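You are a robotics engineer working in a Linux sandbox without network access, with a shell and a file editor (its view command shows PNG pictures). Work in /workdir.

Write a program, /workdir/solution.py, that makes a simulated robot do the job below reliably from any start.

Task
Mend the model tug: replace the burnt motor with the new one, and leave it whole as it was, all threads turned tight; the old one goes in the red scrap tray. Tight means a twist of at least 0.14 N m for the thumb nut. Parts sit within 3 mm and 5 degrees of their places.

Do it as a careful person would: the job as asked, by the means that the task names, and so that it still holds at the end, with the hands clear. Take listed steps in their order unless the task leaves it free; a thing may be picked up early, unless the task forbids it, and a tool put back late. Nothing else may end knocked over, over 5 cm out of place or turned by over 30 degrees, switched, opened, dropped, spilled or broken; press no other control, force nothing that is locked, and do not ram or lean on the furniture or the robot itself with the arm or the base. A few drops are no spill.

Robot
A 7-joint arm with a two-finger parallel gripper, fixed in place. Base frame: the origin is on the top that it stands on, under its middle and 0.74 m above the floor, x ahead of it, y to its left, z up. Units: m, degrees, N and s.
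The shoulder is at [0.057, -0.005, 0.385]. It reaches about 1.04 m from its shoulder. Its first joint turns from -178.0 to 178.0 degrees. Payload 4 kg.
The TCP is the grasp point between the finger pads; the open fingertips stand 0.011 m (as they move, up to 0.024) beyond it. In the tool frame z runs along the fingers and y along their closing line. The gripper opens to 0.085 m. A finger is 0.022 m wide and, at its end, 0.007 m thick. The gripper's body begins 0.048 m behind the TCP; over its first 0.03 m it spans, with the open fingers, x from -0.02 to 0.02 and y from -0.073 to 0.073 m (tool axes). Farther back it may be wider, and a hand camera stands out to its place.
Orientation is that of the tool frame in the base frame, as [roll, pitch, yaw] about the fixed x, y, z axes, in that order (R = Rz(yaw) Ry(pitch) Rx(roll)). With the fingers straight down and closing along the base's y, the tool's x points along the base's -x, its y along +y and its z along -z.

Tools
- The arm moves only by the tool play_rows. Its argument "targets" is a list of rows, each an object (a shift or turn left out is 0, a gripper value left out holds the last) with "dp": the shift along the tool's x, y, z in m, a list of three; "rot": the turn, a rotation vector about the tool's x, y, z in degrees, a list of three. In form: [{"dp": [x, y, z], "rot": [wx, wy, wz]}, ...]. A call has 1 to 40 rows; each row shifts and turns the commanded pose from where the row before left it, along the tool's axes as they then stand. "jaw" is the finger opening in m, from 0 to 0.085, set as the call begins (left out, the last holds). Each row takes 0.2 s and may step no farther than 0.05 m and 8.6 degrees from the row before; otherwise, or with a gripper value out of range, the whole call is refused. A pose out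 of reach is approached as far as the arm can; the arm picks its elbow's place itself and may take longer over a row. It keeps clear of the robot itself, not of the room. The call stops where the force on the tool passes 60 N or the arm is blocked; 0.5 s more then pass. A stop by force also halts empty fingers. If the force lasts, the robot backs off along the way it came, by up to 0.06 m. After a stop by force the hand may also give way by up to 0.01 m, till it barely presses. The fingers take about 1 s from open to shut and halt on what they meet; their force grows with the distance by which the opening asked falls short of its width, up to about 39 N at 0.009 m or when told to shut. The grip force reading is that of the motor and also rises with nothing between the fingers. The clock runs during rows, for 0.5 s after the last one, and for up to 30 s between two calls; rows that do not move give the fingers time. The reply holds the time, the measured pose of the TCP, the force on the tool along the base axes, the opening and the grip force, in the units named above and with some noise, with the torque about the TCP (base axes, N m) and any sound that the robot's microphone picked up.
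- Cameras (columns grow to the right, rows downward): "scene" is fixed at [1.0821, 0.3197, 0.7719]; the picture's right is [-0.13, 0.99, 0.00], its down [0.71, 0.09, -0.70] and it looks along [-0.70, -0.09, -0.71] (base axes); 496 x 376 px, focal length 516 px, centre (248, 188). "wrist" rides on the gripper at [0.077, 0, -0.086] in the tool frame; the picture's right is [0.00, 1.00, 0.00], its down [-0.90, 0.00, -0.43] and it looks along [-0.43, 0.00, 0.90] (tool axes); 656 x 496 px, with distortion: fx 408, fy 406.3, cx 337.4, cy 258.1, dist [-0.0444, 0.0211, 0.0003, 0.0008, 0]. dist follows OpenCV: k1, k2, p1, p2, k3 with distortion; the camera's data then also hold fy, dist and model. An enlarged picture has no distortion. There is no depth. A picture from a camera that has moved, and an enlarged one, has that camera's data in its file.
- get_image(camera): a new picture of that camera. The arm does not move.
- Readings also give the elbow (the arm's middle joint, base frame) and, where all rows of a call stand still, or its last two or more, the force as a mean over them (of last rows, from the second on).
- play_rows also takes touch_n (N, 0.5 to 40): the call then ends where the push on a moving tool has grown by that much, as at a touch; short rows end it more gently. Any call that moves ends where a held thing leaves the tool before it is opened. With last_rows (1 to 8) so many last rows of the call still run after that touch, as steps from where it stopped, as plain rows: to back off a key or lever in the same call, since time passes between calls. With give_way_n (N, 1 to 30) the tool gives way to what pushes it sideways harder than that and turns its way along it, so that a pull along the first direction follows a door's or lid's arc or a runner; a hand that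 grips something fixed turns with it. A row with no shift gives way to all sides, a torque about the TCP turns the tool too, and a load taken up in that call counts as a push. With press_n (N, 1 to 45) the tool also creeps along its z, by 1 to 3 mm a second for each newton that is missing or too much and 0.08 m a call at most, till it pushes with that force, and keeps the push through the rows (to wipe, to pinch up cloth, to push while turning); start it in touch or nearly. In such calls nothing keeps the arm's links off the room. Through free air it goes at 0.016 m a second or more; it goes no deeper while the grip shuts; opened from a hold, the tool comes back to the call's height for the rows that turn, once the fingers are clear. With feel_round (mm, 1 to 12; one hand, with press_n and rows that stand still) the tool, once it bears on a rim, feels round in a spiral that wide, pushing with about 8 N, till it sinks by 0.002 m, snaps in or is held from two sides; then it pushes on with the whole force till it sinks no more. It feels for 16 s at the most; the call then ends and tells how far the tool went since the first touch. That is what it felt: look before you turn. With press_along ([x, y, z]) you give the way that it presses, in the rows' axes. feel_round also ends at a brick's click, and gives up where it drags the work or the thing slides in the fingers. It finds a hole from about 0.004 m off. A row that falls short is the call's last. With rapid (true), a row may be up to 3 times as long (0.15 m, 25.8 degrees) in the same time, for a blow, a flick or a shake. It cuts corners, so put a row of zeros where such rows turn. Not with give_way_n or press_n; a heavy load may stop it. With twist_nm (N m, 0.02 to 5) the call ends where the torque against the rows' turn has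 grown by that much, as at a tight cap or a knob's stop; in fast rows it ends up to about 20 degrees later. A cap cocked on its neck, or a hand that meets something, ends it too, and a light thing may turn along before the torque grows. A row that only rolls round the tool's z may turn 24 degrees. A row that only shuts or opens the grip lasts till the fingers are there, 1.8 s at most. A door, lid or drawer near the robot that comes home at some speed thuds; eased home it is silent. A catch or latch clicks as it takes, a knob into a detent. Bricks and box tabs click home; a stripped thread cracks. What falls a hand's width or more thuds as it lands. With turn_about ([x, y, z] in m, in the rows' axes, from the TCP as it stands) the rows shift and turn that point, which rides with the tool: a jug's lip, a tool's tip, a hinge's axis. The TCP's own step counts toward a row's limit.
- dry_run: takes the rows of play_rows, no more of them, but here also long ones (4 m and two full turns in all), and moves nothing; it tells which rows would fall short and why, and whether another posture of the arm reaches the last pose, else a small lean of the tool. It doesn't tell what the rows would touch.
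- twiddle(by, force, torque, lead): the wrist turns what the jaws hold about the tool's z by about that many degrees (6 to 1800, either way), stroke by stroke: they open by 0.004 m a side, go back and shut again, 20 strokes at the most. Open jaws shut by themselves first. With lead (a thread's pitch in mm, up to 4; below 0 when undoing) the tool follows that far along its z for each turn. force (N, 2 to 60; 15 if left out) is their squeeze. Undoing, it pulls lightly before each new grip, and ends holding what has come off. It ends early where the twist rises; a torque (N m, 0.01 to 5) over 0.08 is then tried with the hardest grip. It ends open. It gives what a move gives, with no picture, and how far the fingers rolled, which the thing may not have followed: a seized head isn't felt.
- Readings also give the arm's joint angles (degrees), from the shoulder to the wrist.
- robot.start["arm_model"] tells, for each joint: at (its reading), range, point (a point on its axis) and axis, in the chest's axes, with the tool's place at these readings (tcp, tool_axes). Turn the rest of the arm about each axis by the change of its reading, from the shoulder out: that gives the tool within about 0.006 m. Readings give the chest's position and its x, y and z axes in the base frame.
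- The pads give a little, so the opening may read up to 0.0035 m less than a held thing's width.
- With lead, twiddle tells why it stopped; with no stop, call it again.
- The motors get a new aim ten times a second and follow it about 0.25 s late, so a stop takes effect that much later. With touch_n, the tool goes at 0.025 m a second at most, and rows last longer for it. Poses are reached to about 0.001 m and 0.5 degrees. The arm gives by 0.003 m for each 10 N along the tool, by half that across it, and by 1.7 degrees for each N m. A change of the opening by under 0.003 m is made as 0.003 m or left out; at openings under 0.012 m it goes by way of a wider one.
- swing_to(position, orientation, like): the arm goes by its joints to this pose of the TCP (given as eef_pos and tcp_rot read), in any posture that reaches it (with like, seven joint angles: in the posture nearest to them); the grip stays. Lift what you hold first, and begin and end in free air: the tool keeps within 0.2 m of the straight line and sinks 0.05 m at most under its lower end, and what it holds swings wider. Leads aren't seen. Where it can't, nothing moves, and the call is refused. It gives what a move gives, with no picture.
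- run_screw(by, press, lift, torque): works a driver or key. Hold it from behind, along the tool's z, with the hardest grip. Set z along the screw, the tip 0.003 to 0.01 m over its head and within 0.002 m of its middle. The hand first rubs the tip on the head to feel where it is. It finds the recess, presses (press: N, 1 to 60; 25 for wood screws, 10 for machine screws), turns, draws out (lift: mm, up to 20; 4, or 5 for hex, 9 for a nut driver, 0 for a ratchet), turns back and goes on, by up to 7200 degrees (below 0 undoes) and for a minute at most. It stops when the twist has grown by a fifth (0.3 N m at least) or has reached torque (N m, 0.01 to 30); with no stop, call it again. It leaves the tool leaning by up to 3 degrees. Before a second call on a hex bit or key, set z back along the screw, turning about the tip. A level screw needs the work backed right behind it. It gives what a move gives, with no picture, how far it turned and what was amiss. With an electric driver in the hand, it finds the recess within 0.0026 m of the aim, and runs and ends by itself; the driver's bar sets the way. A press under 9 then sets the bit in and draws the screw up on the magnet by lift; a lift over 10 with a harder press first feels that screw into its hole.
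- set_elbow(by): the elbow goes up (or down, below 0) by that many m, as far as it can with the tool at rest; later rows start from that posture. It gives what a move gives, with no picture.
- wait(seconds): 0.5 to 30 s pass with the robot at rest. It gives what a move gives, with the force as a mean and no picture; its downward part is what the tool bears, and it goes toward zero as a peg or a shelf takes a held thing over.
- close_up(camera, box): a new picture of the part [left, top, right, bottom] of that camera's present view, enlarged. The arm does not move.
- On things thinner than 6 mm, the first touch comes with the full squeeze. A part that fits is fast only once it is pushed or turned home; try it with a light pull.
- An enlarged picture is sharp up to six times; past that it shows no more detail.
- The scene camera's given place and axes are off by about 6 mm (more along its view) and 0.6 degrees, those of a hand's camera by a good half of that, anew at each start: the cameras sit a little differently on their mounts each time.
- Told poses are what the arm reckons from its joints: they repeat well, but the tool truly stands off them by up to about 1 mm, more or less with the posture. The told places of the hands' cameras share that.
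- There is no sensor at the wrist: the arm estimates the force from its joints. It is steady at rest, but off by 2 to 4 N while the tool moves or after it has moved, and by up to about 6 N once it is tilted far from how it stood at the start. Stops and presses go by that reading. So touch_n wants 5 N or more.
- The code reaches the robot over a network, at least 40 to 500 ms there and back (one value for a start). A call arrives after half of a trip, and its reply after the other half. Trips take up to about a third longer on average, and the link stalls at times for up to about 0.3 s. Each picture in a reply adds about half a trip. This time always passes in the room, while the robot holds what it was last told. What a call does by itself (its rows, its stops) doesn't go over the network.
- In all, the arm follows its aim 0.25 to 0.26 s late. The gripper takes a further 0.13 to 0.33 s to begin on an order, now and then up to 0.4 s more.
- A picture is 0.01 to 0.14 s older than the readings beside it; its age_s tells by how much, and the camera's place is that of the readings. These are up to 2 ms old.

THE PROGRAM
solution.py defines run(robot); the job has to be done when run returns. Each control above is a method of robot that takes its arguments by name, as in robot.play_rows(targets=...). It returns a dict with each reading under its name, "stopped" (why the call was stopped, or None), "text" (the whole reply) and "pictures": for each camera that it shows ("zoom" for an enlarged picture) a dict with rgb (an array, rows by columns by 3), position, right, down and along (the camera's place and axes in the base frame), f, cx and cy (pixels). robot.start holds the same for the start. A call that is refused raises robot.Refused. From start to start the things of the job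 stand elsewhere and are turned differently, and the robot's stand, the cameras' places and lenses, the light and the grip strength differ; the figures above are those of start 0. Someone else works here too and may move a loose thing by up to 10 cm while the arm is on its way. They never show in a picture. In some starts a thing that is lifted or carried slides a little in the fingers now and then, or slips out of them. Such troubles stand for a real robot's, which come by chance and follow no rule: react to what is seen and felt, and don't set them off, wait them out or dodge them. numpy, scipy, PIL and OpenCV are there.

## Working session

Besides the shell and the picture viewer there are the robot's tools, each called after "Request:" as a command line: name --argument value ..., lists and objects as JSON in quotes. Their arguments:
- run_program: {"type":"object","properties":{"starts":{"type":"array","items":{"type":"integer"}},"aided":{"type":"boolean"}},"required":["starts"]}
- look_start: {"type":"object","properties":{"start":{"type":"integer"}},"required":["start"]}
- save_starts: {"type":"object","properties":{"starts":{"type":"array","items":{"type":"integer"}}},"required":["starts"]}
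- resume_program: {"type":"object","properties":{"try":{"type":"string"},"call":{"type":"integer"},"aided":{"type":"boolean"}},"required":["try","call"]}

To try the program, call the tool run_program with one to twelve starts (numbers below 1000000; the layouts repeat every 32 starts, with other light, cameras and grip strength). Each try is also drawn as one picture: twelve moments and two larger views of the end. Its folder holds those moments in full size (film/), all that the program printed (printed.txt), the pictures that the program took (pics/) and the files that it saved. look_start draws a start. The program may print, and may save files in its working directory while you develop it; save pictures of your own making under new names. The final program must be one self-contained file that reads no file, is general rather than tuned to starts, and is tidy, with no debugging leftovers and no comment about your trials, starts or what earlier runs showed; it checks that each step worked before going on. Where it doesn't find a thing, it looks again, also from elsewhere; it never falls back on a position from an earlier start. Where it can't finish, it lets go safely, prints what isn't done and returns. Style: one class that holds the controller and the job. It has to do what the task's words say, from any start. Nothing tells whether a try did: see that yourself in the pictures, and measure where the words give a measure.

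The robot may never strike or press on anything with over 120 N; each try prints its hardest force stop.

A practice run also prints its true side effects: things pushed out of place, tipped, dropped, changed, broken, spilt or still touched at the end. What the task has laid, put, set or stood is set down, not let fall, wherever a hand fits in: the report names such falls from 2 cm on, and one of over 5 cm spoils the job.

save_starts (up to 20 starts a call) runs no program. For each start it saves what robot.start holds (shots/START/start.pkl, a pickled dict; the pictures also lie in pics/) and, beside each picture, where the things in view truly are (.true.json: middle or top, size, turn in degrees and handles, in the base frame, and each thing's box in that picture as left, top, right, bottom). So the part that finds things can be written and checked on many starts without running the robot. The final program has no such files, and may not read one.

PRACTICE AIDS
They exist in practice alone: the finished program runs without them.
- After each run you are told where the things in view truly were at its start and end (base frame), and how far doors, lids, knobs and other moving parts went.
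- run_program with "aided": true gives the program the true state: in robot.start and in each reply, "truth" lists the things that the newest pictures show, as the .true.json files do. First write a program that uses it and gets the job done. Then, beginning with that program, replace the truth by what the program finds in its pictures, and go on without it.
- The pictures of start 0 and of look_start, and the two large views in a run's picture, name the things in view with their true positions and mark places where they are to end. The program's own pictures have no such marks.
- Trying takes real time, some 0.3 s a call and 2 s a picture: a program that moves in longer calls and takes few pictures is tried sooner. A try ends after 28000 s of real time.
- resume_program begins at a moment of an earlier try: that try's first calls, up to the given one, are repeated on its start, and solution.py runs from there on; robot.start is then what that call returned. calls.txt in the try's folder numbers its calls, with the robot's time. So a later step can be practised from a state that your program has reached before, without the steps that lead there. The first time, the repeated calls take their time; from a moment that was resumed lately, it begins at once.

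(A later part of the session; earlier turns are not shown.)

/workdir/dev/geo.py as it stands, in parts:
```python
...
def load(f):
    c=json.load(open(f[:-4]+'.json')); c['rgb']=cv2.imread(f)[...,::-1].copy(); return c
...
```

View /workdir/runs/052_start1017/film.png

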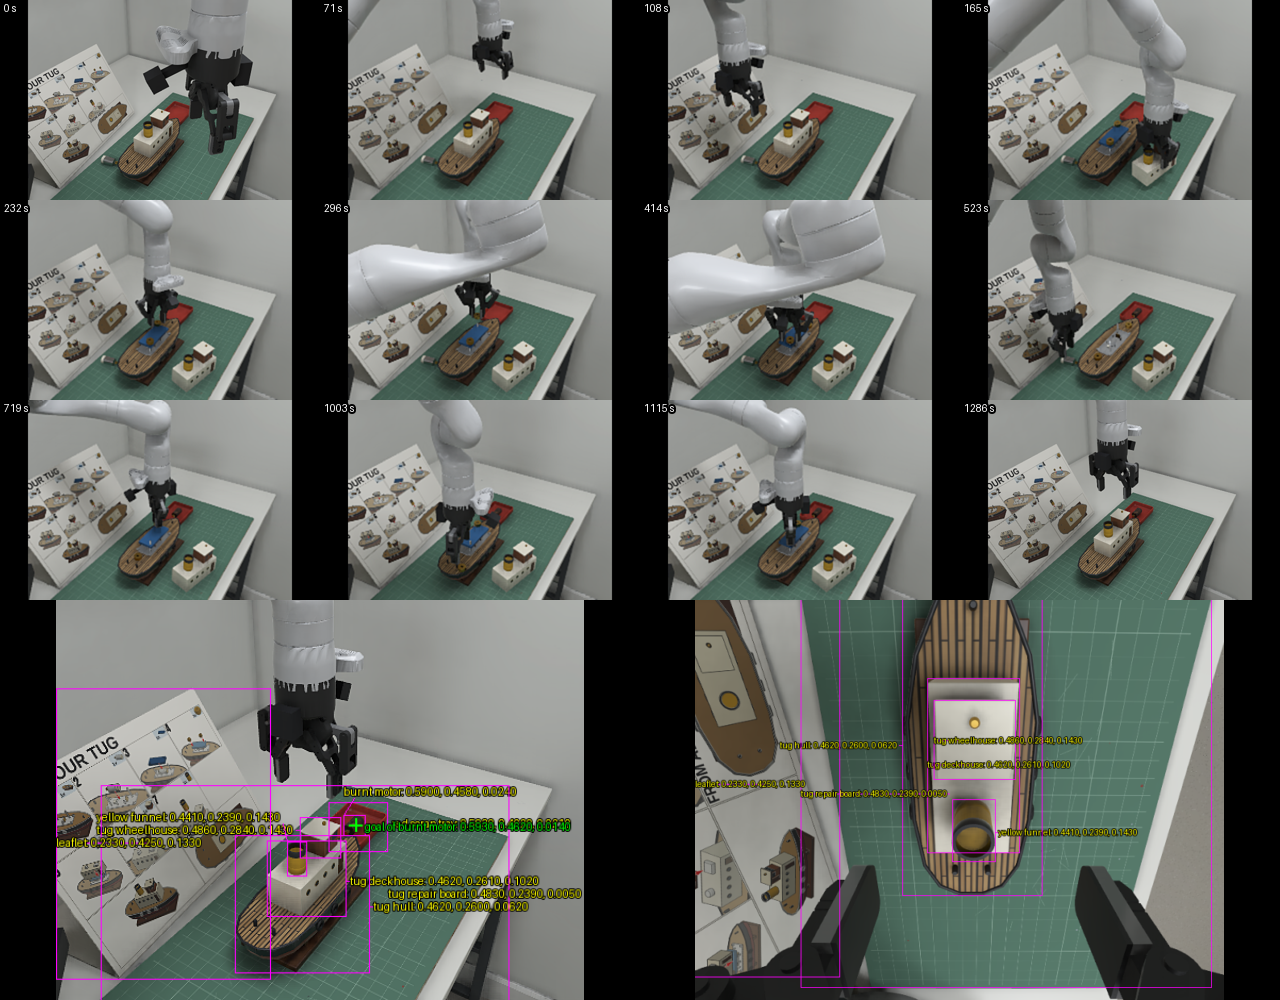

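```bash
cd /workdir && cmp solution.py final_051.py && echo same && cat tools/build.sh && ls dev src* | head -80 && sed -n 660,690p runs/052_start1017/calls.txt | cut -c1-220
```

```text
same
#!/bin/sh
# build.sh [dev [scenario.py]]
cd /workdir && cat src/[a-f]_*.py > solution.py
if [ "$1" = dev ]; then cat dev/debug.py $2 >> solution.py; fi
python -m py_compile solution.py && rm -rf __pycache__
dev:
base.py
bundle.py
check.py
crop.py
debug.py
dim.pkl
geo.py
lib.py
mkset.py
mock.py
models.py
mounts.pkl
sc_drag.py
sc_drop.py
sc_house.py
sc_probe.py
sc_slips.py
sc_toss.py
t_drops.py
t_house.py
t_nut.py
t_nut2.py
t_nut3.py
t_nut4.py
t_replay.py
t_seek.py
t_track.py
t_tug.py

src:
a_geometry.py
b_models.py
c_vision.py
d_things.py
e_planning.py
f_robot.py

src_034:
a_geometry.py
b_models.py
c_vision.py
d_things.py
e_planning.py
f_robot.py

src_041:
a_geometry.py
b_models.py
c_vision.py
d_things.py
e_planning.py
f_robot.py

src_045:
a_geometry.py
b_models.py
c_vision.py
d_things.py
e_planning.py
f_robot.py

src_051:
a_geometry.py
b_models.py
c_vision.py
d_things.py
e_planning.py
f_robot.py
660 1218.5 s play_rows
661 1219.5 s play_rows
662 1220.5 s play_rows
663 1221.5 s play_rows
664 1222.4 s play_rows
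665 1223.4 s play_rows
666 1224.4 s play_rows
667 1225.5 s play_rows
668 1227.2 s play_rows
669 1228.1 s play_rows
670 1229.3 s play_rows
671 1230.9 s play_rows
672 1231.2 s get_image
673 1232.8 s play_rows
674 1235.2 s play_rows
675 1238.1 s play_rows
676 1238.4 s get_image
677 1240.6 s play_rows
678 1241.6 s play_rows
679 1242.5 s play_rows
680 1244.0 s play_rows
681 1245.0 s play_rows
682 1245.3 s dry_run
683 1246.3 s play_rows
684 1253.1 s play_rows
685 1254.1 s play_rows
686 1254.4 s get_image
687 1255.8 s play_rows
688 1256.8 s play_rows
689 1260.8 s play_rows
690 1261.8 s play_rows
```

```bash
cd /workdir && grep -n "def \|^class " solution.py | head -200; cat dev/sc_probe.py 2>/dev/null | head -80
```

```text
40:def pose(x=0.0, y=0.0, z=0.0, roll=0.0, pitch=0.0, yaw=0.0):
47:def nudge(step):
55:def carry(at, points):
59:def shifted(at, shift):
65:def raised(at, height):
69:def at_height(at, height):
73:def spun(at, turn):
78:def turned(at, angle):
82:def leant(old, new):
87:def lean(at):
92:def bearing(points):
96:def distance(a, b):
100:def turn_between(a, b):
104:def wrap(angle):
108:def unit(vectors):
112:def ranked(guesses):
117:def best(guesses):
123:def prism(outline, low, high, tint=None, sides=None, at=np.eye(4), seen=True):
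144:def rectangle(x0, x1, y0, y1):
149:def box(x0, x1, y0, y1, *args, **options):
153:def circle(radius, x=0.0, y=0.0, corners=24):
158:def rod(a, b, radius, tint):
166:def mark(outline, height, at, tint=None):
174:def spread(corners, normal, spacing):
189:def shape(solids, spacing):
221:def clearance(points, form, at):
227:def hidden(points, eye, form, at, swell):
239:def gap(form, at, other, other_at, limit):
251:def resting(form, at, level):
264:def hull_solids():
279:def deckhouse_solids(at=np.eye(4)):
287:def wheelhouse_solids(at=np.eye(4)):
295:def funnel_solids(at=np.eye(4)):
301:def motor_solids(cap, can, flats):
308:def tray_solids():
317:def tip_reach(opening):
323:def hand_shapes(opening_mm):
344:def part(solids, spacing, cues, twins=(np.eye(4),), rests=((0, 0),), pinches=(), turns=(0,)):
355:def motor(cap, can, flats):
402:def whole_tug(spacing, *more):
411:def mat_colour(rgb):
418:def tint_likeness(view, colours):
426:def develop(picture, tool):
444:def project(view, points):
449:def in_frame(view, pixels, border):
454:def unblocked(view, points, shapes, border=4):
463:def facing_edges(view, form, at):
471:def seen_edges(view, form, at, others):
476:def expected_edges(view, form, at, index):
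491:def match_edges(view, pixels, normals, keys, reach):
510:def edge_equations(view, form, at, index, reach):
522:def levers(points, gradient, frame):
527:def fit(views, form, at, others, slack, reaches, axes=np.eye(4)):
553:def seen_skin(view, form, at, others):
559:def likeness(view, form, at, others):
578:def search_maps(view):
591:def sweep(view, form, at, others, radius, stride=2.5):
613:def on_level(view, pixel, height):
618:def patches(view, tint, size, count, allowed=1.0):
630:def cover(view, shapes):
640:def find_tug(view, *hints):
656:def calibrate(views, at):
661:    def unpack(x):
664:    def misfit(x):
696:def blockers(world, name):
701:def ways_to_lie(name):
710:def height_range(name, at):
715:def tipped(name, at):
720:def mismatch(name, at, place):
727:def laid_flat(name, at):
735:def roof_levels(world):
741:def borne(world, name, point, level, radius):
750:def buried(name, at, shapes):
756:def refit(views, name, at, world, slack, sizes=(2, 1.2, 0.7, 0.4), axes=np.eye(4)):
768:def in_sight(view, name, world):
773:def settle(views, name, at, world):
789:def credit(views, name, score, at, world):
796:def shake(views, name, score, at, world):
810:def fallen(views, name, last, world):
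819:def right_way_round(views, name, at, world):
821:    def worth(way):
830:def track(view, name, at, world):
845:def track_held(view, name, at, world):
854:def seek(views, name, world, area):
905:def twist(tools):
910:def wrist(tools):
914:def last_joint(tools):
919:def strain(tools, steepest):
929:def lowest_tip(tools, width):
935:def between(start, target, joint, count):
949:def alike(tools, other):
953:def rows_along(start, path, step, turn):
966:def grips_for(name, at):
988:def placing_costs(name, poses, grips, tools, rolls, seated):
996:def presses_for(name, at):
1008:def mat_in_view(view, points):
1017:def footprint(name, at, origin, size):
1024:def free_spots(name, at, ways, world, board, bare):
1026:    def want_of_room(blocked, wanted):
1064:class TugMender:
1071:    def __init__(self, robot):
1085:    def run(self):
1108:    def insist(self, step, times):
1118:    def survey(self):
1149:    def spot_tug(self):
1161:    def move_deckhouse(self, where):
1166:    def stand_clear(self):
1183:    def bring(self, name, where):
1215:    def is_at(self, name, where):
1231:    def on_stud(self, name):
1237:    def seat_of(self, name):
1241:    def places(self, name, at, where):
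1258:    def plan(self, name, where):
1272:    def easiest_move(self, name, at, hold, where, then=None, ask_arm=False):
1310:    def grip(self):
1313:    def placed(self, parent, place):
1316:    def aversion(self, tools):
1321:    def access(self, name, at, grip, drop=0.0, slanting=False):
1342:    def fits(self, name, at):
1345:    def obstacles(self, name):
1351:    def has_room(self, shapes, things, margin, wary=True):
1355:    def reaches(self, tools):
1366:    def pick(self, name, grip):
1403:    def put(self, name, parent, place):
1408:        def tool(height):
1439:    def drag(self, name):
1453:    def plan_drag(self, name):
1459:        def room(shift):
1473:    def make_way(self, name):
1482:    def headroom(self, name, tool, width):
1487:    def take_up(self, name):
1491:    def let_go(self, opening):
1497:    def over_nut(self, name, height, yaw):
1506:    def see_nut(self, name):
1518:    def straddle_nut(self, name):
1529:    def grip_nut(self, name, height, joint, press):
1546:    def release_nut(self, press):
1551:    def unscrew(self, name):
1570:    def screw_on(self, name):
1586:    def tighten_nuts(self):
1593:    def tighten(self, name):
1615:    def things(self):
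1618:    def riders(self, name):
1625:    def group(self, name):
1630:    def relocate(self, name, at):
1633:    def lose(self, name):
1639:    def look(self, camera="wrist"):
1647:    def look_at(self, point, away, joint):
1664:    def follow(self, name, view):
1672:    def follow_load(self, view):
1678:    def find_missing(self):
1685:    def locate(self, name):
1711:    def hiding_places(self, last):
1719:    def sightings(self, views, name, area, near=None):
1729:    def seat_is_free(self, name):
1732:    def review(self, views, found):
1746:    def note(self, reply):
1753:    def play(self, rows, end, **options):
1777:    def move(self, path, step=0.035, **options):
1780:    def roll_now(self):
1784:    def roll(self, angle, pitch=0.0, **options):
1790:    def set_jaw(self, opening):
1793:    def travel(self, target, opening=None):
1818:    def swing(self, target, like):
1827:    def pass_mast(self):
1836:    def unwind(self):
1849:    def align(self, target, times=3):
1858:    def lower(self, target, forces, beyond=0.0, way=UP):
1863:        def left():
1872:    def lift(self, shift, step, force):
1877:def run(robot):
def scenario(m):
    def sw(target, like):
        turn = Rotation.from_matrix(target[:3, :3]).as_euler("xyz", degrees=True)
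        try:
            r=m.note(m.robot.swing_to(position=target[:3, 3].tolist(), orientation=turn.tolist(), like=like)); m.aim=m.tool
            print('ok', r['t'], r['joint angles'], r['stopped']); return True
        except m.robot.Refused as e: print('refused', str(e)[:300]); return False
    scene,tug=m.spot_tug(); m.board=tug
    print(m.reply['joint angles'])
    for h,r,z,j in ((165,0.20,0.38,(-13,123,70)),(165,0.06,0.54,(-34,102,111)),(60,0.06,0.54,(-34,102,111)),(60,0.20,0.38,(-13,123,70))):
        sw(pose(0.06,0,0,yaw=h)@pose(r,0,z,roll=180,yaw=90),[h,j[0],0,j[1],0,j[2],90])
    m.world={'hull':tug}; m.cramped=True; m.unwind(); print(m.reply['joint angles'])
    m.travel(tug @ pose(z=0.32, roll=180), 0.085); print(m.reply['joint angles'])
```

```bash
cd /workdir && sed -n 1,36p solution.py && sed -n 1060,1260p solution.py && cat dev/debug.py
```

```text
"""Replaces the burnt motor of the model tug and closes the tug again.

Every thing is modelled as a few convex prisms.  The same models serve to find
and measure things in the pictures and to plan grips that touch nothing else.
Poses are 4 x 4 matrices in metres; the shapes are written down in millimetres.
"""
from contextlib import suppress
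from functools import cache
from itertools import islice, product
from types import SimpleNamespace

import cv2
import numpy as np
from numpy.linalg import inv as inverse
from scipy.optimize import least_squares
from scipy.spatial.transform import Rotation

MM = 0.001
UP = np.array([0.0, 0.0, 1.0])

# For each tint: log(red / green) and log(blue / green) against the mat's, their tolerance, the range of
# log brightness against the mat's, and the way in RGB in which it stands out from what is around it.
TINTS = {
    "mat": (0.0, 0.0, 0.10, -1.2, 0.8, (0, 0, 0)),
    "white": (0.29, 0.07, 0.11, -0.75, 3.0, (1, 1, 2)),
    "steel": (0.29, 0.07, 0.14, -5.0, 3.0, (0, 0, 0)),
    "dark": (0.35, 0.06, 0.16, -5.0, -0.35, (-1, -1, -1)),
    "wood": (0.47, -0.13, 0.13, -1.2, 0.8, (0, 0, 0)),
    "brown": (0.64, -0.02, 0.16, -1.8, 0.4, (0, 0, 0)),
    "yellow": (0.50, -0.66, 0.23, -1.3, 1.2, (1, 0, -1)),
    "brass": (0.46, -0.54, 0.19, -1.3, 3.0, (1, 0, -1)),
    "polished": (0.40, -0.54, 0.35, -2.5, 3.0, (0, 0, 0)),
    "blue": (-0.10, 0.45, 0.17, -1.5, 1.0, (-1, 0, 1)),
    "red": (0.90, 0.09, 0.22, -1.8, 0.6, (1, -1, 0)),
}

DECKS = {"hull": (0.14, 0.05, 0.06, 0.2), "deckhouse": (0.064, 0.029, 0.025, 0.055)}
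DECK_BERTHS = {"fore nut": pose(0.086, 0, 0.079), "aft nut": pose(-0.086, 0, 0.079)}


class TugMender:
    """Keeps track of where every thing is, moves the arm and does the job.

    InterruptedError tells of a mishap after which a step is tried again;
    any other error ends the job.
    """

    def __init__(self, robot):
        self.robot = robot
        self.world = {}
        self.missing = {}
        self.held, self.load, self.width = None, {}, 0.0
        self.mount, self.board = np.eye(4), None
        self.bare = np.zeros(CELLS.shape[:2], bool)
        self.fixtures, self.keep_out = [(ROBOT_STAND, np.eye(4))], []
        self.shunned, self.cramped, self.sides = [], False, [0, 130, -130]
        self.note(robot.start)
        self.aim = self.tool

    # ------------------------------------------------------------ the job

    def run(self):
        steps = [("find the tug, the tray and the new motor", self.survey),
                 ("take the deckhouse off", lambda: self.move_deckhouse("aside")),
                 ("take the fore nut off", lambda: self.bring("fore nut", "aside")),
                 ("take the aft nut off", lambda: self.bring("aft nut", "aside")),
                 ("take the clamp off", lambda: self.bring("clamp", "aside")),
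                 ("lay the burnt motor in the tray", lambda: self.bring("burnt motor", "tray")),
                 ("put the new motor in", lambda: self.bring("new motor", "seat")),
                 ("put the clamp back", lambda: self.bring("clamp", "seat")),
                 ("screw the fore nut on", lambda: self.screw_on("fore nut")),
                 ("screw the aft nut on", lambda: self.screw_on("aft nut")),
                 ("tighten the nuts", self.tighten_nuts),
                 ("put the deckhouse back", lambda: self.move_deckhouse("seat"))]
        for index, (_, step) in enumerate(steps):
            try:
                self.insist(step, 4)
            except Exception as reason:
                print(f"Stopped: {reason}. Not done:", "; ".join(words for words, _ in steps[index:]))
                break
        else:
            print("The tug is mended.")
        self.stand_clear()

    def insist(self, step, times):
        """Tries a step till it passes without a mishap."""
        for _ in range(times):
            try:
                self.find_missing()
                return step()
            except InterruptedError as mishap:
                print(f"Trying again: {mishap}.")
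        raise RuntimeError("the same step failed too often")

    def survey(self):
        """Finds the tug, sets the hand camera right by it and finds the tray and the new motor."""
        scene, tug = self.spot_tug()
        self.board = tug
        self.world = {"hull": tug}
        for name, (parent, seat) in SEATS.items():
            if name != "new motor":
                self.world[name] = self.world[parent] @ seat
        self.pass_mast()
        self.unwind()
        self.travel(tug @ pose(z=0.32, roll=180), 0.085)
        views = [self.look()]
        score, closer = find_tug(views[0], tug)
        if score < 0.4:
            raise InterruptedError("the tug is not where it seemed to be")
        for yaw in (-80, 80, 0):
            self.travel(closer @ pose(z=0.215, roll=180, yaw=yaw))
            views.append(self.look())
        mount, exact, misfit = calibrate(views, closer)
        if misfit > 1.2:
            raise InterruptedError("the views of the tug don't agree")
        self.mount, self.board = mount, exact
        self.relocate("hull", exact)
        self.fixtures += [(BOARD, exact), (TABLE, exact)]
        self.keep_out = [(LEAFLET, exact)]
        self.bare = np.any([mat_in_view(view, carry(exact, CELLS)) for view in views], 0)
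        scene.at = exact @ inverse(tug) @ scene.at
        for name in ("tray", "new motor"):
            at = best(guess for view in (scene, views[0]) for guess in self.sightings([view], name, (BOARD, exact)))[1]
            self.missing[name] = (exact if at is None else at, {})

    def spot_tug(self):
        """A view from afar and the tug's pose in it; the arm swings aside to give other views."""
        for swing in (0, 50, -100, 150, -200):
            if swing:
                self.travel(shifted(pose(yaw=swing) @ shifted(self.aim, -SHOULDER), SHOULDER))
            for camera in ("scene", "wrist"):
                view = self.look(camera)
                score, tug = find_tug(view)
                if score > 0.6:
                    return view, tug
        raise RuntimeError("the tug is nowhere to be seen")

    def move_deckhouse(self, where):
        self.bring("deckhouse", where)
        for name in ("wheelhouse", "funnel"):
            self.bring(name, "seat")

    def stand_clear(self):
        """Sets down what is held and lifts the open hand away."""
        try:
            if self.held:
                self.put(self.held, *self.plan(self.held, None)[1:])
        except Exception as mishap:
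            print(f"Setting down on the spot: {mishap}.")
        try:
            if self.held:
                self.lower(at_height(self.aim, MAT_TOP), (8,))
                self.let_go(self.width + 0.012)
            self.move([at_height(self.aim, max(0.26, self.aim[2, 3]))])
        except (InterruptedError, self.robot.Refused) as mishap:
            print(f"The hand may not be clear: {mishap}.")

    # ------------------------------------------------------------ bringing things to their places

    def bring(self, name, where):
        """Gets a thing to its seat, into the tray, aside or apart from the rest, by way of other grips if need be."""
        failures, clearings = 0, 0
        for _ in range(14):
            try:
                if not self.held:
                    self.find_missing()
                    if self.is_at(name, where):
                        return
                    if self.on_stud(name):
                        self.unscrew(name)
                stuck = self.held and (self.missing or failures > 1)
                move = self.plan(name, None if stuck else where)
                if move:
                    if not self.held:
                        self.pick(name, move[0])
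                    self.put(name, *move[1:])
                    if stuck:
                        self.lose(name)
                elif where == "apart":
                    return
                elif not self.drag(name):
                    clearings += 1
                    if clearings > 3:
                        break
                    self.make_way(name)
                failures = 0
            except InterruptedError as mishap:
                failures = failures + 1 if self.held else 0
                print(f"Trying again: {mishap}.")
        raise RuntimeError(f"the {name} would not go to its place")

    def is_at(self, name, where):
        at = self.world[name]
        if where == "tray":
            inside = carry(inverse(self.world["tray"]) @ at, PARTS[name].form.outer)
            return (abs(inside[:, :2]) < (0.058, 0.043)).all() and inside[:, 2].min() < TRAY_FLOOR + 0.004
        if where == "aside":
            berthed = name in DECK_BERTHS and distance(at, self.world["hull"] @ DECK_BERTHS[name]) < 0.012
            return tipped(name, at) < 3 and (berthed or height_range(name, at)[0] < MAT_TOP + 0.002)
        if where == "apart":
            return all(gap(PARTS[name].form, at, PARTS[other].form, place, 0.04) >= 0.04
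                       for other, place in self.obstacles(name).items() if PARTS[other].pinches)
        if name in STUDS:
            return self.on_stud(name)
        off, angle = mismatch(name, at, self.seat_of(name))
        return off < 2.2 * MM and angle < 3.5

    def on_stud(self, name):
        if name not in STUDS:
            return False
        at = inverse(self.seat_of(name)) @ self.world[name]
        return np.linalg.norm(at[:2, 3]) < 3 * MM and abs(at[2, 3] - THREAD / 2) < THREAD and lean(at) < 15

    def seat_of(self, name):
        parent, seat = SEATS[name]
        return self.world[parent] @ seat

    def places(self, name, at, where):
        """Where a thing may be put from a pose: (cost, the thing that it is put on or None, pose on that)."""
        thing = PARTS[name]
        ways = [turn @ rest for rest in thing.rests if round(lean(rest)) % 90 == 0 for turn in ROUND]
        if where == "seat":
            parent, seat = SEATS[name]
            return [(0, parent, raised(seat, THREAD * (name in STUDS)) @ twin) for twin in thing.twins]
        if where == "tray":
            return [(abs(x) + tipped(name, way) / 2, "tray", resting(thing.form, pose(x * MM) @ way, TRAY_FLOOR))
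                    for way in ways for x in (0, -15, 15) if abs(way[2, 0]) < 0.5]
        if where == "aside" and name in DECK_BERTHS and at[2, 3] > DECK_TOP:
            return [(0, "hull", DECK_BERTHS[name] @ twin) for twin in thing.twins]
        steepest = {"aside": 1, "apart": 1, "more upright": tipped(name, at) - 40, "mat": 181}[where]
        ways = [way for way in ways if tipped(name, way) < steepest]
        spots = free_spots(name, at, ways, self.obstacles(name), self.board, self.bare)
        return [(cost, None, spot) for cost, spot in spots]

    def plan(self, name, where):
        """The easiest move that the arm can make: (grip, the thing to put it on, pose on that), or None.



# ======== DEV ONLY ========
import pickle, time, traceback, warnings; warnings.filterwarnings("ignore", "Gimbal")
np.set_printoptions(precision=1, suppress=True, linewidth=200)
_F = open('detail.txt', 'w'); _LOG = []; _S = {}
def det(*a): print('%6.1f' % _S['m'].reply['t'], *a, file=_F, flush=True)
def _rel(at):
    m = _S['m']; b = np.eye(4) if m.board is None else m.board
    if at is None: return None
    d = inverse(b) @ at
    return '(%.1f %.1f %.1f|%.1f %.1f %.1f)' % (*d[:3, 3] * 1000, *Rotation.from_matrix(d[:3, :3]).as_euler('xyz', degrees=True))
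def _fmt(x):
    if isinstance(x, np.ndarray) and x.shape == (4, 4): return _rel(x)
    if isinstance(x, SimpleNamespace): return 'grip w%.0f c%.0f' % (x.width * 1000, getattr(x, 'cost', 0)) if hasattr(x, 'width') else '#%d' % x.n if hasattr(x, 'n') else '.'
    if isinstance(x, (float, np.floating)): return '%.4g' % x
    if isinstance(x, (tuple, list)): return '[' + ' '.join(str(_fmt(y)) for y in x[:4]) + ']'
    if isinstance(x, dict): return ''
    return x
_NAMES = {'tug deckhouse': ('deckhouse', (0, 0, -0.0045)), 'thumb nut': ('nut', (0, 0, 0)), 'blue motor clamp': ('clamp', (0, 0, 0)), 'new motor': ('new motor', (0.0055, 0, 0)), 'burnt motor': ('burnt motor', (0.0055, 0, 0)), 'tug hull': ('hull', (0, 0, -0.062))}
def _wrap(owner, name, extra=None):
    f = owner[name] if isinstance(owner, dict) else getattr(owner, name)
    def g(*a, **k):
        t = time.process_time(); b = a if isinstance(owner, dict) else a[1:]
        if name == 'track' and _S.get('in'): return f(*a, **k)
        _S['in'] = name == 'seek'
        try: r = f(*a, **k); _S['in'] = False
        except BaseException as e:
            det(name, *map(_fmt, b), '!!', repr(e)[:150]); raise
        t = time.process_time() - t
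        det(name, *map(_fmt, b), '->', _fmt(sorted(r, key=lambda g: -g[0])[:3] if name == 'seek' else r), extra(_S['m']) if extra else '', 'cpu%.0f' % t if t > 1.5 else ''); return r
    if isinstance(owner, dict): owner[name] = g
    else: setattr(owner, name, g)
_look = TugMender.look
def _look2(m, camera='wrist'):
    r = m.note(m.robot.get_image(camera=camera)); real = m.robot
    m.robot = SimpleNamespace(get_image=lambda camera: r)
    try: v = _look(m, camera)
    finally: m.robot = real
    p = dict(r['pictures'][camera]); p['rgb'] = cv2.imencode('.png', p['rgb'])[1]; v.n = len(_LOG)
    _LOG.append(dict(tag='%.0f' % m.reply['t'], pic=p, p=m.tool[:3, 3], R=m.tool[:3, :3], o=m.opening, truth=r.get('truth'), things=m.things(), mount=m.mount, board=m.board, held=m.held))
    return v
TugMender.look = _look2
_note = TugMender.note
def _note2(m, r):
    _S['m'] = m; _note(m, r)
    if r.get('sound'): det('SOUND', r['sound'])
    if r.get('stopped') and 'as much as was asked' not in r['stopped']: det('STOP', r['stopped'][:120])
    if 'out of reach, approached as far as the arm can' in r: det('SHORT', r['out of reach, approached as far as the arm can'])
    return r
TugMender.note = _note2
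_play = TugMender.play
def _play2(m, rows, end, **o):
    j = m.reply['joint angles']
    try: return _play(m, rows, end, **o)
    except InterruptedError as e:
        if 'get there' in str(e): det('ASTRAY', _rel(m.tool), 'wanted', _rel(end), 'rows', len(rows), j, m.reply['joint angles'], m.reply['text'][:300].replace('\n', ' '))
        raise
TugMender.play = _play2
_roll = TugMender.roll
def _roll2(m, angle, *a, **k):
    r = _roll(m, angle, *a, **k)
    if angle == 13: _S.setdefault('seq', []).append('%.1f:%.2f' % (m.opening * 1000, m.reply['moment'][2]))
    return r
TugMender.roll = _roll2
for n in ('track', 'track_held', 'seek', 'find_tug', 'calibrate'): _wrap(globals(), n)
for n in ('plan', 'pick', 'put', 'see_nut', 'unscrew', 'locate', 'bring', 'lift', 'take_up', 'drag', 'plan_drag', 'swing'): _wrap(TugMender, n)
_wrap(TugMender, 'lower', lambda m: str(m.reply['wrist_force']))
_wrap(TugMender, 'tighten', lambda m: ' '.join(_S.pop('seq', [])))
_wrap(TugMender, 'travel', lambda m: 'j3 %.0f j5 %.0f j6 %.0f j7 %.0f pred %.0f' % (*[m.reply['joint angles'][k] for k in (2,4,5,6)], last_joint(m.tool)))
_reach = TugMender.reaches
def _reach2(m, tools):
    r = _reach(m, tools)
    if not r: det('unreachable', _fmt(tools))
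    return r
TugMender.reaches = _reach2
def run(robot):
    m = TugMender(robot)
    try: (scenario(m) if 'scenario' in globals() else m.run())
    except Exception: traceback.print_exc(limit=-4)
    finally: pickle.dump(_LOG, open('log.pkl', 'wb')); print('t', m.reply['t'], 'pics', len(_LOG))
```

```bash
cd /workdir && sed -n 1485,1878p solution.py
```

```text
        return max(0.035, top + 0.015 - lowest_tip(tool, width))

    def take_up(self, name):
        self.load = {other: inverse(self.tool) @ self.world.pop(other) for other in self.group(name)}
        self.held, self.width = name, self.opening

    def let_go(self, opening):
        self.world, self.held, self.load = self.things(), None, {}
        self.set_jaw(min(opening, 0.085))

    # ------------------------------------------------------------ the nuts

    def over_nut(self, name, height, yaw):
        """The tool's pose for turning a nut that stands so high on its stud.

        The light hull creeps along with the fingers, so they aim a little towards where it first stood.
        """
        x, y, z = self.seat_of(name)[:3, 3]
        back = np.clip((self.board @ SEATS[name][1])[:2, 3] - (x, y), -0.4 * MM, 0.4 * MM)
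        return pose(*back + (x, y), z + height - 2 * MM + tip_reach(NUT_WIDTH), roll=180, yaw=yaw)

    def see_nut(self, name):
        """Measures the hull anew, and how far up its stud a nut stands."""
        view = self.look()
        self.follow("hull", view)
        score, at = best(refit([view], name, raised(self.seat_of(name), z * MM), self.world, (0.2, 0.2, 2, 0, 0, 0))
                         for z in (0, 2, 4, 6))
        if score < SURE:
            self.lose(name)
            raise InterruptedError(f"the {name} is not on its stud")
        self.world[name] = at
        return at[2, 3] - self.seat_of(name)[2, 3]

    def straddle_nut(self, name):
        """Brings the open fingers down round a nut; returns how far up its stud it stands."""
        self.unwind()
        yaw = bearing(self.seat_of(name)[:3, 3] - SHOULDER) + np.clip(self.roll_now(), -120, 120)
        self.travel(self.over_nut(name, 0.035, yaw), NUT_OPENING)
        height = self.see_nut(name)
        self.align(self.over_nut(name, 0.035, yaw), 1)
        if self.lower(self.over_nut(name, height, yaw), (10, 10)) > 2 * MM:
            raise InterruptedError(f"the fingers met something beside the {name}")
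        return height

    def grip_nut(self, name, height, joint, press):
        """Winds the open hand to an angle of the last joint, shuts it on a nut and bears down with press (N).

        Returns the nut's height, as reckoned from the turns so far unless the picture tells otherwise.
        """
        self.roll(self.joint - joint)
        seen = self.see_nut(name)
        height = np.clip(height, seen - 0.7 * MM, seen + 0.7 * MM)
        self.align(self.over_nut(name, height, twist(self.aim)), 2)
        self.set_jaw(0.0)
        if abs(self.opening - NUT_WIDTH) > 2.5 * MM:
            self.set_jaw(NUT_OPENING)
            raise InterruptedError(f"the fingers did not close on the {name}")
        if press:
            self.move([raised(self.aim, -0.3 * MM * press)])
        return height

    def release_nut(self, press):
        if press:
            self.move([raised(self.aim, 0.3 * MM * press)], jaw=NUT_OPENING)
        self.set_jaw(NUT_OPENING)

    def unscrew(self, name):
        """Turns a nut off its stud and ends holding it."""
        height = self.straddle_nut(name)
        height = height if height > MM else 0.0
        for _ in range(14):
            press = 10 if height < 0.5 * MM else 0
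            height = self.grip_nut(name, height, -STROKE / 2, press) + STROKE / 360 * PITCH
            self.roll(-STROKE, PITCH)
            self.world[name] = raised(self.seat_of(name), min(height, THREAD))
            if height > THREAD + 0.1 * MM:
                start = self.tool
                self.take_up(name)
                if not self.lift(UP * 0.008, 0.5 * MM, 7):
                    return
                self.lower(start, (10,))
                self.let_go(NUT_OPENING)
            self.release_nut(press)
        raise RuntimeError(f"the {name} does not come off")

    def screw_on(self, name):
        """Sets a nut on its stud and runs it down till it is nearly home."""
        self.bring(name, "seat")
        height = self.straddle_nut(name)
        height = THREAD if height > THREAD - MM else height
        for _ in range(11):
            if height < 0.5 * MM:
                return
            height = self.grip_nut(name, height, STROKE / 2, 5)
            angle = np.clip(45 * ((height - 0.2 * MM) / PITCH * 8 // 1), 0, STROKE)
            self.roll(angle, PITCH)
            height -= angle / 360 * PITCH
            self.release_nut(5)
        self.bring(name, "aside")
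        raise InterruptedError(f"the {name} does not take the thread")

    def tighten_nuts(self):
        """Tightens the nuts by turns till one is found tight already, since the clamp rocks on the motor."""
        for visit, name in enumerate(["aft nut", "fore nut"] * 4):
            if self.tighten(name) < 90 and visit > 1:
                return
        raise RuntimeError("the nuts don't stay tight")

    def tighten(self, name):
        """Turns a nut in small steps till its corners prise the fingers apart; returns the angle.

        Against the full grip that takes some 0.3 N m, once the fingers lie on the nut's narrowest width.
        """
        height = self.straddle_nut(name)
        for stroke in range(4):
            self.grip_nut(name, height, STROKE / 2, 10)
            openings = [self.opening]
            for angle in range(13, STROKE, 13):
                self.roll(13, PITCH)
                openings.append(self.opening)
                low = np.flatnonzero(np.less(openings, min(openings) + 0.2 * MM))[-1]
                bedded = max(openings[:low + 1]) - openings[low] > 0.6 * MM
                if self.opening - openings[low] > (0.6 if bedded else 1.2) * MM:
                    self.release_nut(10)
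                    return stroke * STROKE + angle
            self.release_nut(10)
        raise RuntimeError(f"the {name} turns without getting tight")

    # ------------------------------------------------------------ knowing where things are

    def things(self):
        return self.world | {name: self.tool @ at for name, at in self.load.items()}

    def riders(self, name):
        """The things that stand on the hull or the deckhouse, and so move along with it."""
        things, (length, beam, low, high) = self.things(), DECKS.get(name, (0, 0, 0, 0))
        aboard = {other: (inverse(things[name]) @ things[other])[:3, 3]
                  for other in (self.load if name == self.held else self.world)}
        return [other for other, (x, y, z) in aboard.items() if abs(x) < length and abs(y) < beam and low < z < high]

    def group(self, name):
        """A thing and its riders, with their poses in its frame."""
        things = self.things()
        return {other: inverse(things[name]) @ things[other] for other in [name] + self.riders(name)}

    def relocate(self, name, at):
        self.world.update({other: at @ place for other, place in self.group(name).items()})

    def lose(self, name):
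        group = self.group(name)
        self.missing[name] = (self.world[name], group)
        for other in group:
            del self.world[other]

    def look(self, camera="wrist"):
        view = develop(self.note(self.robot.get_image(camera=camera))["pictures"][camera], self.tool)
        if camera == "wrist":
            view.at = view.told @ self.mount
            fingers = hand_shapes(round(self.opening / MM))[0]
            view.screens = [(fingers, self.tool, 1.5 * MM), (ROBOT_STAND, np.eye(4), 0)]
        return view

    def look_at(self, point, away, joint):
        """A view of a point from about so far away, with the last joint near an angle."""
        self.unwind()
        yaw = bearing(point - SHOULDER)
        tools = np.array([pose(*point, 0, tilt, yaw) @ pose(roll=180, yaw=joint + more) @ pose(z=-away - back)
                          for tilt, more, back in product(range(-30, 51, 10), range(-180, 180, 30), (0, 0.04, 0.08))])
        shapes = blockers(self.world, None) + [(ROBOT_STAND, np.eye(4), 0.015)]
        blind = [any(hidden(point[None], carry(tool, HAND_CAMERA), *placed)[0] for placed in shapes) for tool in tools]
        costs = (strain(tools, 55) + 0.4 * abs(wrap(last_joint(tools) - joint)) + 80 * np.array(blind)
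                 + 500 * np.linalg.norm(tools[:, :3, 3] - point, axis=1))
        for index in np.argsort(costs)[:40]:
            if self.has_room([(hand_shapes(85)[1], tools[index])], self.world, 0.015) and self.reaches([tools[index]]):
                with suppress(InterruptedError):
                    self.travel(tools[index], 0.085)
                break
        return self.look()

    def follow(self, name, view):
        """Measures anew a thing that should be about where it was."""
        score, at = track(view, name, self.world[name], self.things())
        if score < SURE:
            self.lose(name)
            raise InterruptedError(f"the {name} is not where it was")
        self.relocate(name, at)

    def follow_load(self, view):
        score, at = track_held(view, self.held, self.tool @ self.load[self.held], self.things())
        if score > SURE - 0.05:
            self.load = {other: inverse(self.tool) @ at @ place for other, place in self.group(self.held).items()}
        return score > SURE - 0.05

    def find_missing(self):
        for _ in range(12):
            if not self.missing:
                return
            self.locate(next(iter(self.missing)))
        raise RuntimeError("things keep going astray")

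    def locate(self, name):
        """Seeks a thing where it last was, then farther and farther off, and makes sure of it from two sides."""
        last, group = self.missing[name]
        size = np.linalg.norm(PARTS[name].form.high)
        for joint in self.sides:
            unseen, mistakes = self.hiding_places(last), []
            while len(unseen):
                view = self.look_at(unseen[0], 0.2, joint)
                shapes = [(form, at, 0.008) for form, at, _ in blockers(self.world, name) + view.screens]
                unseen = unseen[1:][~unblocked(view, unseen[1:], shapes, 60)]
                score, guess = best(found for found in self.sightings([view], name, (BOARD, self.board), last)
                                    if all(distance(found[1], wrong) > 0.015 for wrong in mistakes))
                if score < SURE - 0.05:
                    continue
                mistakes.append(guess)
                views = [self.look_at(guess[:3, 3], 0.06 + size, joint + turn) for turn in (50, -50)]
                area = PARTS[name].form, guess
                found = self.sightings(views, name, area, guess) + self.sightings(views[::-1], name, area)
                score, at = shake(views, name, *best(found), self.world)
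                if score > SURE + 0.05:
                    at = right_way_round(views, name, at, self.world)
                    del self.missing[name]
                    self.world.update({other: at @ place for other, place in (group | {name: np.eye(4)}).items()})
                    return self.review(views, name)
        raise RuntimeError(f"the {name} is nowhere to be seen")

    def hiding_places(self, last):
        """Free points on and round the board, beginning with the one where a thing last was."""
        points = carry(self.board, SEARCH_GRID)
        for placed in [(ROBOT_STAND, np.eye(4))] + [(PARTS[name].form, at) for name, at in self.world.items()]:
            points = points[clearance(points, *placed) > 0.008]
        first = at_height(last, np.clip(last[2, 3], 0.02, 0.08))[:3, 3]
        return np.r_[[first], points[np.argsort(np.linalg.norm(points - first, axis=1))]]

    def sightings(self, views, name, area, near=None):
        """Where a thing may be in some views: anywhere, fallen from a pose, or on its seat."""
        found = seek(views, name, self.world, area)
        if near is not None and PARTS[name].pinches:
            found.append(fallen(views, name, near, self.world))
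        found = [(score, at) for score, at in found if not buried(name, at, self.fixtures)]
        if name in SEATS and SEATS[name][0] in self.world and self.seat_is_free(name):
            found.append(refit(views, name, self.seat_of(name), self.world, IN_PLACE))
        return found

    def seat_is_free(self, name):
        return all(distance(at, self.seat_of(name)) > 0.004 for at in self.world.values())

    def review(self, views, found):
        """Checks the other things that some views should show."""
        for name in list(self.world):
            if name in self.world and name != found:
                view = max(views, key=lambda view: in_sight(view, name, self.world))
                if in_sight(view, name, self.world) > 0.5:
                    score, at = track(view, name, self.world[name], self.world)
                    if score < SURE - 0.05:
                        self.lose(name)
                    elif distance(at, self.world[name]) > 2 * MM:
                        self.relocate(name, at)

    # ------------------------------------------------------------ moving

    def note(self, reply):
        if "eef_pos" in reply:
            self.reply = reply
            self.tool = pose(*reply["eef_pos"], *reply["tcp_rot"])
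            self.opening, self.joint = reply["opening"], reply["joint angles"][6]
        return reply

    def play(self, rows, end, **options):
        """Plays rows that lead to a pose; tells whether a touch or twist that was watched for ended them."""
        for first in range(0, len(rows), 40):
            reply = self.note(self.robot.play_rows(targets=rows[first:first + 40], **options))
            stop, short = reply["stopped"], any(key.startswith("out of reach") for key in reply)
            if stop or short:
                break
        astray = distance(self.tool, end) > 0.008 or turn_between(self.tool, end) > 5
        if astray and not (stop or short):
            self.swing(self.tool, reply["joint angles"])
        self.aim = self.tool if stop or short or astray else end
        self.cramped |= astray and not stop
        if self.held and (self.opening < self.width - 0.004 or "left the tool" in (stop or "")):
            name = self.held
            self.let_go(self.width + 0.016)
            self.lose(name)
            self.note(self.robot.wait(seconds=1.5))
            raise InterruptedError(f"the {name} slipped out of the fingers")
        if stop and options.keys() & {"touch_n", "twist_nm"}:
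            return True
        if stop or astray:
            raise InterruptedError(stop or "the arm did not get there")
        return False

    def move(self, path, step=0.035, **options):
        return self.play(rows_along(self.aim, path, step, 8.0), path[-1], **options)

    def roll_now(self):
        """The tool's roll as last_joint reckons it, on the side to which the last joint is wound."""
        return self.joint + wrap(last_joint(self.tool) - self.joint)

    def roll(self, angle, pitch=0.0, **options):
        """Turns the tool about its axis, following a thread of this pitch."""
        count, sink = int(abs(angle) / 24) + 1, pitch * angle / 360
        return self.play([{"dp": [0, 0, float(sink / count)], "rot": [0, 0, float(angle / count)]}] * count,
                         self.aim @ pose(z=sink, yaw=angle), **options)

    def set_jaw(self, opening):
        self.play([{}], self.aim, jaw=float(opening))

    def travel(self, target, opening=None):
        """Goes straight up, across no higher than it takes to clear everything, and straight down.

        The fingers are set to the opening only once they are clear.
        """
        jaw = {} if opening is None else {"jaw": float(opening)}
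        turn = abs(last_joint(target) - self.joint) + turn_between(self.aim, target) / 4
        way = between(self.aim, target, self.joint, int(max(distance(self.aim, target) / 0.03, turn / 15)) + 1)
        shapes = [(hand_shapes(round(width / MM))[1], np.eye(4)) for width in (self.opening, *jaw.values())]
        shapes += [(PARTS[name].form, at) for name, at in self.load.items()]
        level = max(self.aim[2, 3], target[2, 3], 0.2 * bool(self.missing))
        for tool in way:
            level = next((z for z in np.arange(level, 0.28, 0.005) if self.has_room(
                [(form, at_height(tool, z) @ at) for form, at in shapes], self.world, 0.012)), level)
        if level > self.aim[2, 3] + MM:
            self.move([at_height(self.aim, level)])
        for stage in np.array_split(way, min(len(way), 1 + int(lean(inverse(self.aim) @ target) / 25))):
            self.move([at_height(tool, level) for tool in stage], **jaw)
            if lean(self.aim) < 155 or self.reply["elbow"][2] < 0.5:
                self.note(self.robot.set_elbow(by=0.3))
        if jaw and abs(self.opening - opening) > 0.003:
            self.set_jaw(opening)
        if level > target[2, 3] + MM:
            self.move([target])

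    def swing(self, target, like):
        """Goes to a pose by the joints, into a posture like some angles; tells whether there was a way."""
        turn = Rotation.from_matrix(target[:3, :3]).as_euler("xyz", degrees=True)
        with suppress(self.robot.Refused):
            self.note(self.robot.swing_to(position=target[:3, 3].tolist(), orientation=turn.tolist(), like=like))
            self.aim = self.tool
            return True
        return False

    def pass_mast(self):
        """Brings the arm to the front of the robot's mast if its forearm lies behind it."""
        elbow, end = np.array(self.reply["elbow"]), wrist(self.tool)
        if bearing(end) > 90 and wrap(bearing(SHOULDER + end - elbow) - bearing(MAST - elbow)) > 0:
            for reach, height, like in ROUND_THE_MAST:
                if not self.swing(pose(*SHOULDER, yaw=like[0]) @ pose(reach, 0, height, 180, 0, like[6]), like):
                    raise InterruptedError("the arm finds no way past its mast")
            self.cramped = True

    def unwind(self):
        """Swings the arm into its plain posture, high over the tug, if it is cramped or its wrist has turned over."""
        if self.cramped or abs(self.reply["joint angles"][4]) > 100:
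            with suppress(InterruptedError):
                self.move([at_height(self.aim, 0.4)])
            self.cramped = False
            heading = float(bearing(self.board[:3, 3] - SHOULDER))
            ahead = pose(*SHOULDER, yaw=heading)
            for tilt, yaw in product((0, 30, 55), (0, 60, -60)):
                home = ahead @ pose(0.44 + 0.0027 * tilt, 0, 0.015, 0, -tilt) @ pose(roll=180, yaw=yaw)
                if self.swing(home, [heading, 20, 0, 100, 0, 60 - tilt, yaw]):
                    return

    def align(self, target, times=3):
        """Steers by the measured pose till the tool stands at a target close by."""
        for _ in range(times):
            miss = target[:3, 3] - self.tool[:3, 3]
            if np.linalg.norm(miss * (1, 1, 0.5)) < 0.4 * MM and turn_between(target, self.tool) < 0.4:
                return
            self.aim = self.tool
            self.move([target], 0.01)

    def lower(self, target, forces, beyond=0.0, way=UP):
        """Sinks by feel as deep as a target, or a little beyond, pushing with each force in turn.

        It goes against the way out; returns how far is left.
        """
        def left():
            return (self.tool - target)[:3, 3] @ way

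        for force in forces:
            end = shifted(self.aim, -way * (left() + beyond))
            if left() < 1.2 * MM or not self.move([end], 0.003 if beyond else 0.005, touch_n=force):
                break
        return left()

    def lift(self, shift, step, force):
        """Draws the held thing out; tells whether it is held back."""
        return self.move([shifted(self.aim, shift)], step, touch_n=force)


def run(robot):
    TugMender(robot).run()
```

```bash
cd /workdir && ls runs | tail -30 && cat runs/052_start1017/printed.txt && ls runs/052_start1017 && f=$(ls shots/*/pics/*scene.true.json | head -1) && python -c "
import json,sys
d=json.load(open('$f'))
print(json.dumps(d)[:2500])" ; grep -n "NUT_WIDTH\|NUT_OPENING\|STROKE\|^PITCH\|THREAD =\|^SEATS" -A0 solution.py | head -12; sed -n 385,402p solution.py
```

```text
047_start276
047_start307
048_start1
049_start1
050_start276
050_start307
051_start1000
051_start1001
051_start1002
051_start1003
051_start1004
051_start1005
051_start1006
051_start1007
051_start1008
051_start1009
051_start1010
051_start1011
052_start1012
052_start1013
052_start1014
052_start1015
052_start1016
052_start1017
052_start1018
052_start1019
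052_start1020
052_start1021
052_start1022
052_start1023
Trying again: the aft nut slipped out of the fingers.
Trying again: the hull is not where it was.
Trying again: the hull is not where it was.
Trying again: the aft nut is not where it was.
The tug is mended.
calls.txt
film
film.png
pics
printed.txt
solution.py
{"time_s": 0.0, "things": [{"name": "new motor", "centre": [0.313, 0.251, 0.02], "size": [0.051, 0.024, 0.02], "yaw": -167.0, "tilt": 0, "foot_top_z": [0.01, 0.03], "box": [258, 164, 270, 182]}, {"name": "tug deckhouse", "centre": [0.462, 0.26, 0.102], "size": [0.127, 0.058, 0.06], "yaw": 45.0, "tilt": 0, "foot_top_z": [0.072, 0.132], "box": [226, 172, 297, 243]}, {"name": "tug wheelhouse", "centre": [0.486, 0.284, 0.143], "size": [0.046, 0.044, 0.04], "yaw": 45.0, "tilt": 0, "foot_top_z": [0.123, 0.163], "box": [255, 178, 293, 217]}, {"name": "yellow funnel", "centre": [0.44, 0.238, 0.143], "size": [0.028, 0.027, 0.04], "yaw": 45.0, "tilt": 0, "foot_top_z": [0.123, 0.163], "box": [242, 162, 258, 189]}, {"name": "tug tray", "top": [0.592, 0.461, 0.014], "size": [0.114, 0.084], "yaw": 45.0}, {"name": "tug hull", "centre": [0.462, 0.26, 0.062], "size": [0.29, 0.116, 0.104], "yaw": 45.0, "tilt": 0, "foot_top_z": [0.01, 0.114], "box": [202, 164, 319, 287]}, {"name": "tug repair board", "centre": [0.483, 0.238, 0.005], "size": [0.76, 0.36, 0.01], "yaw": 45.0, "tilt": 0, "foot_top_z": [0.0, 0.01], "box": [71, 109, 480, 376]}]}
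391:SEATS = {
--
1052:PITCH = 1.0 * MM
1053:THREAD = 6.0 * MM
1054:STROKE = 315
1055:NUT_WIDTH, NUT_OPENING = 21 * MM, 33 * MM
--
1504:        return pose(*back + (x, y), z + height - 2 * MM + tip_reach(NUT_WIDTH), roll=180, yaw=yaw)
--
1522:        self.travel(self.over_nut(name, 0.035, yaw), NUT_OPENING)
--
1539:        if abs(self.opening - NUT_WIDTH) > 2.5 * MM:
    "aft nut": NUT,
    "burnt motor": motor("dark", "dark", "dark"),
    "new motor": motor("white", "", "steel"),
}

# Where each part belongs, on what.
SEATS = {
    "deckhouse": ("hull", pose(z=0.0975)),
    "wheelhouse": ("deckhouse", pose(x=0.034, z=0.043)),
    "funnel": ("deckhouse", pose(x=-0.030, z=0.0455)),
    "clamp": ("hull", pose(z=0.099)),
    "burnt motor": ("hull", pose(z=0.085)),
    "new motor": ("hull", pose(z=0.085)),
    **{nut: ("hull", pose(x * MM, y * MM, 0.110)) for nut, (x, y) in STUDS.items()},
}


def whole_tug(spacing, *more):
```

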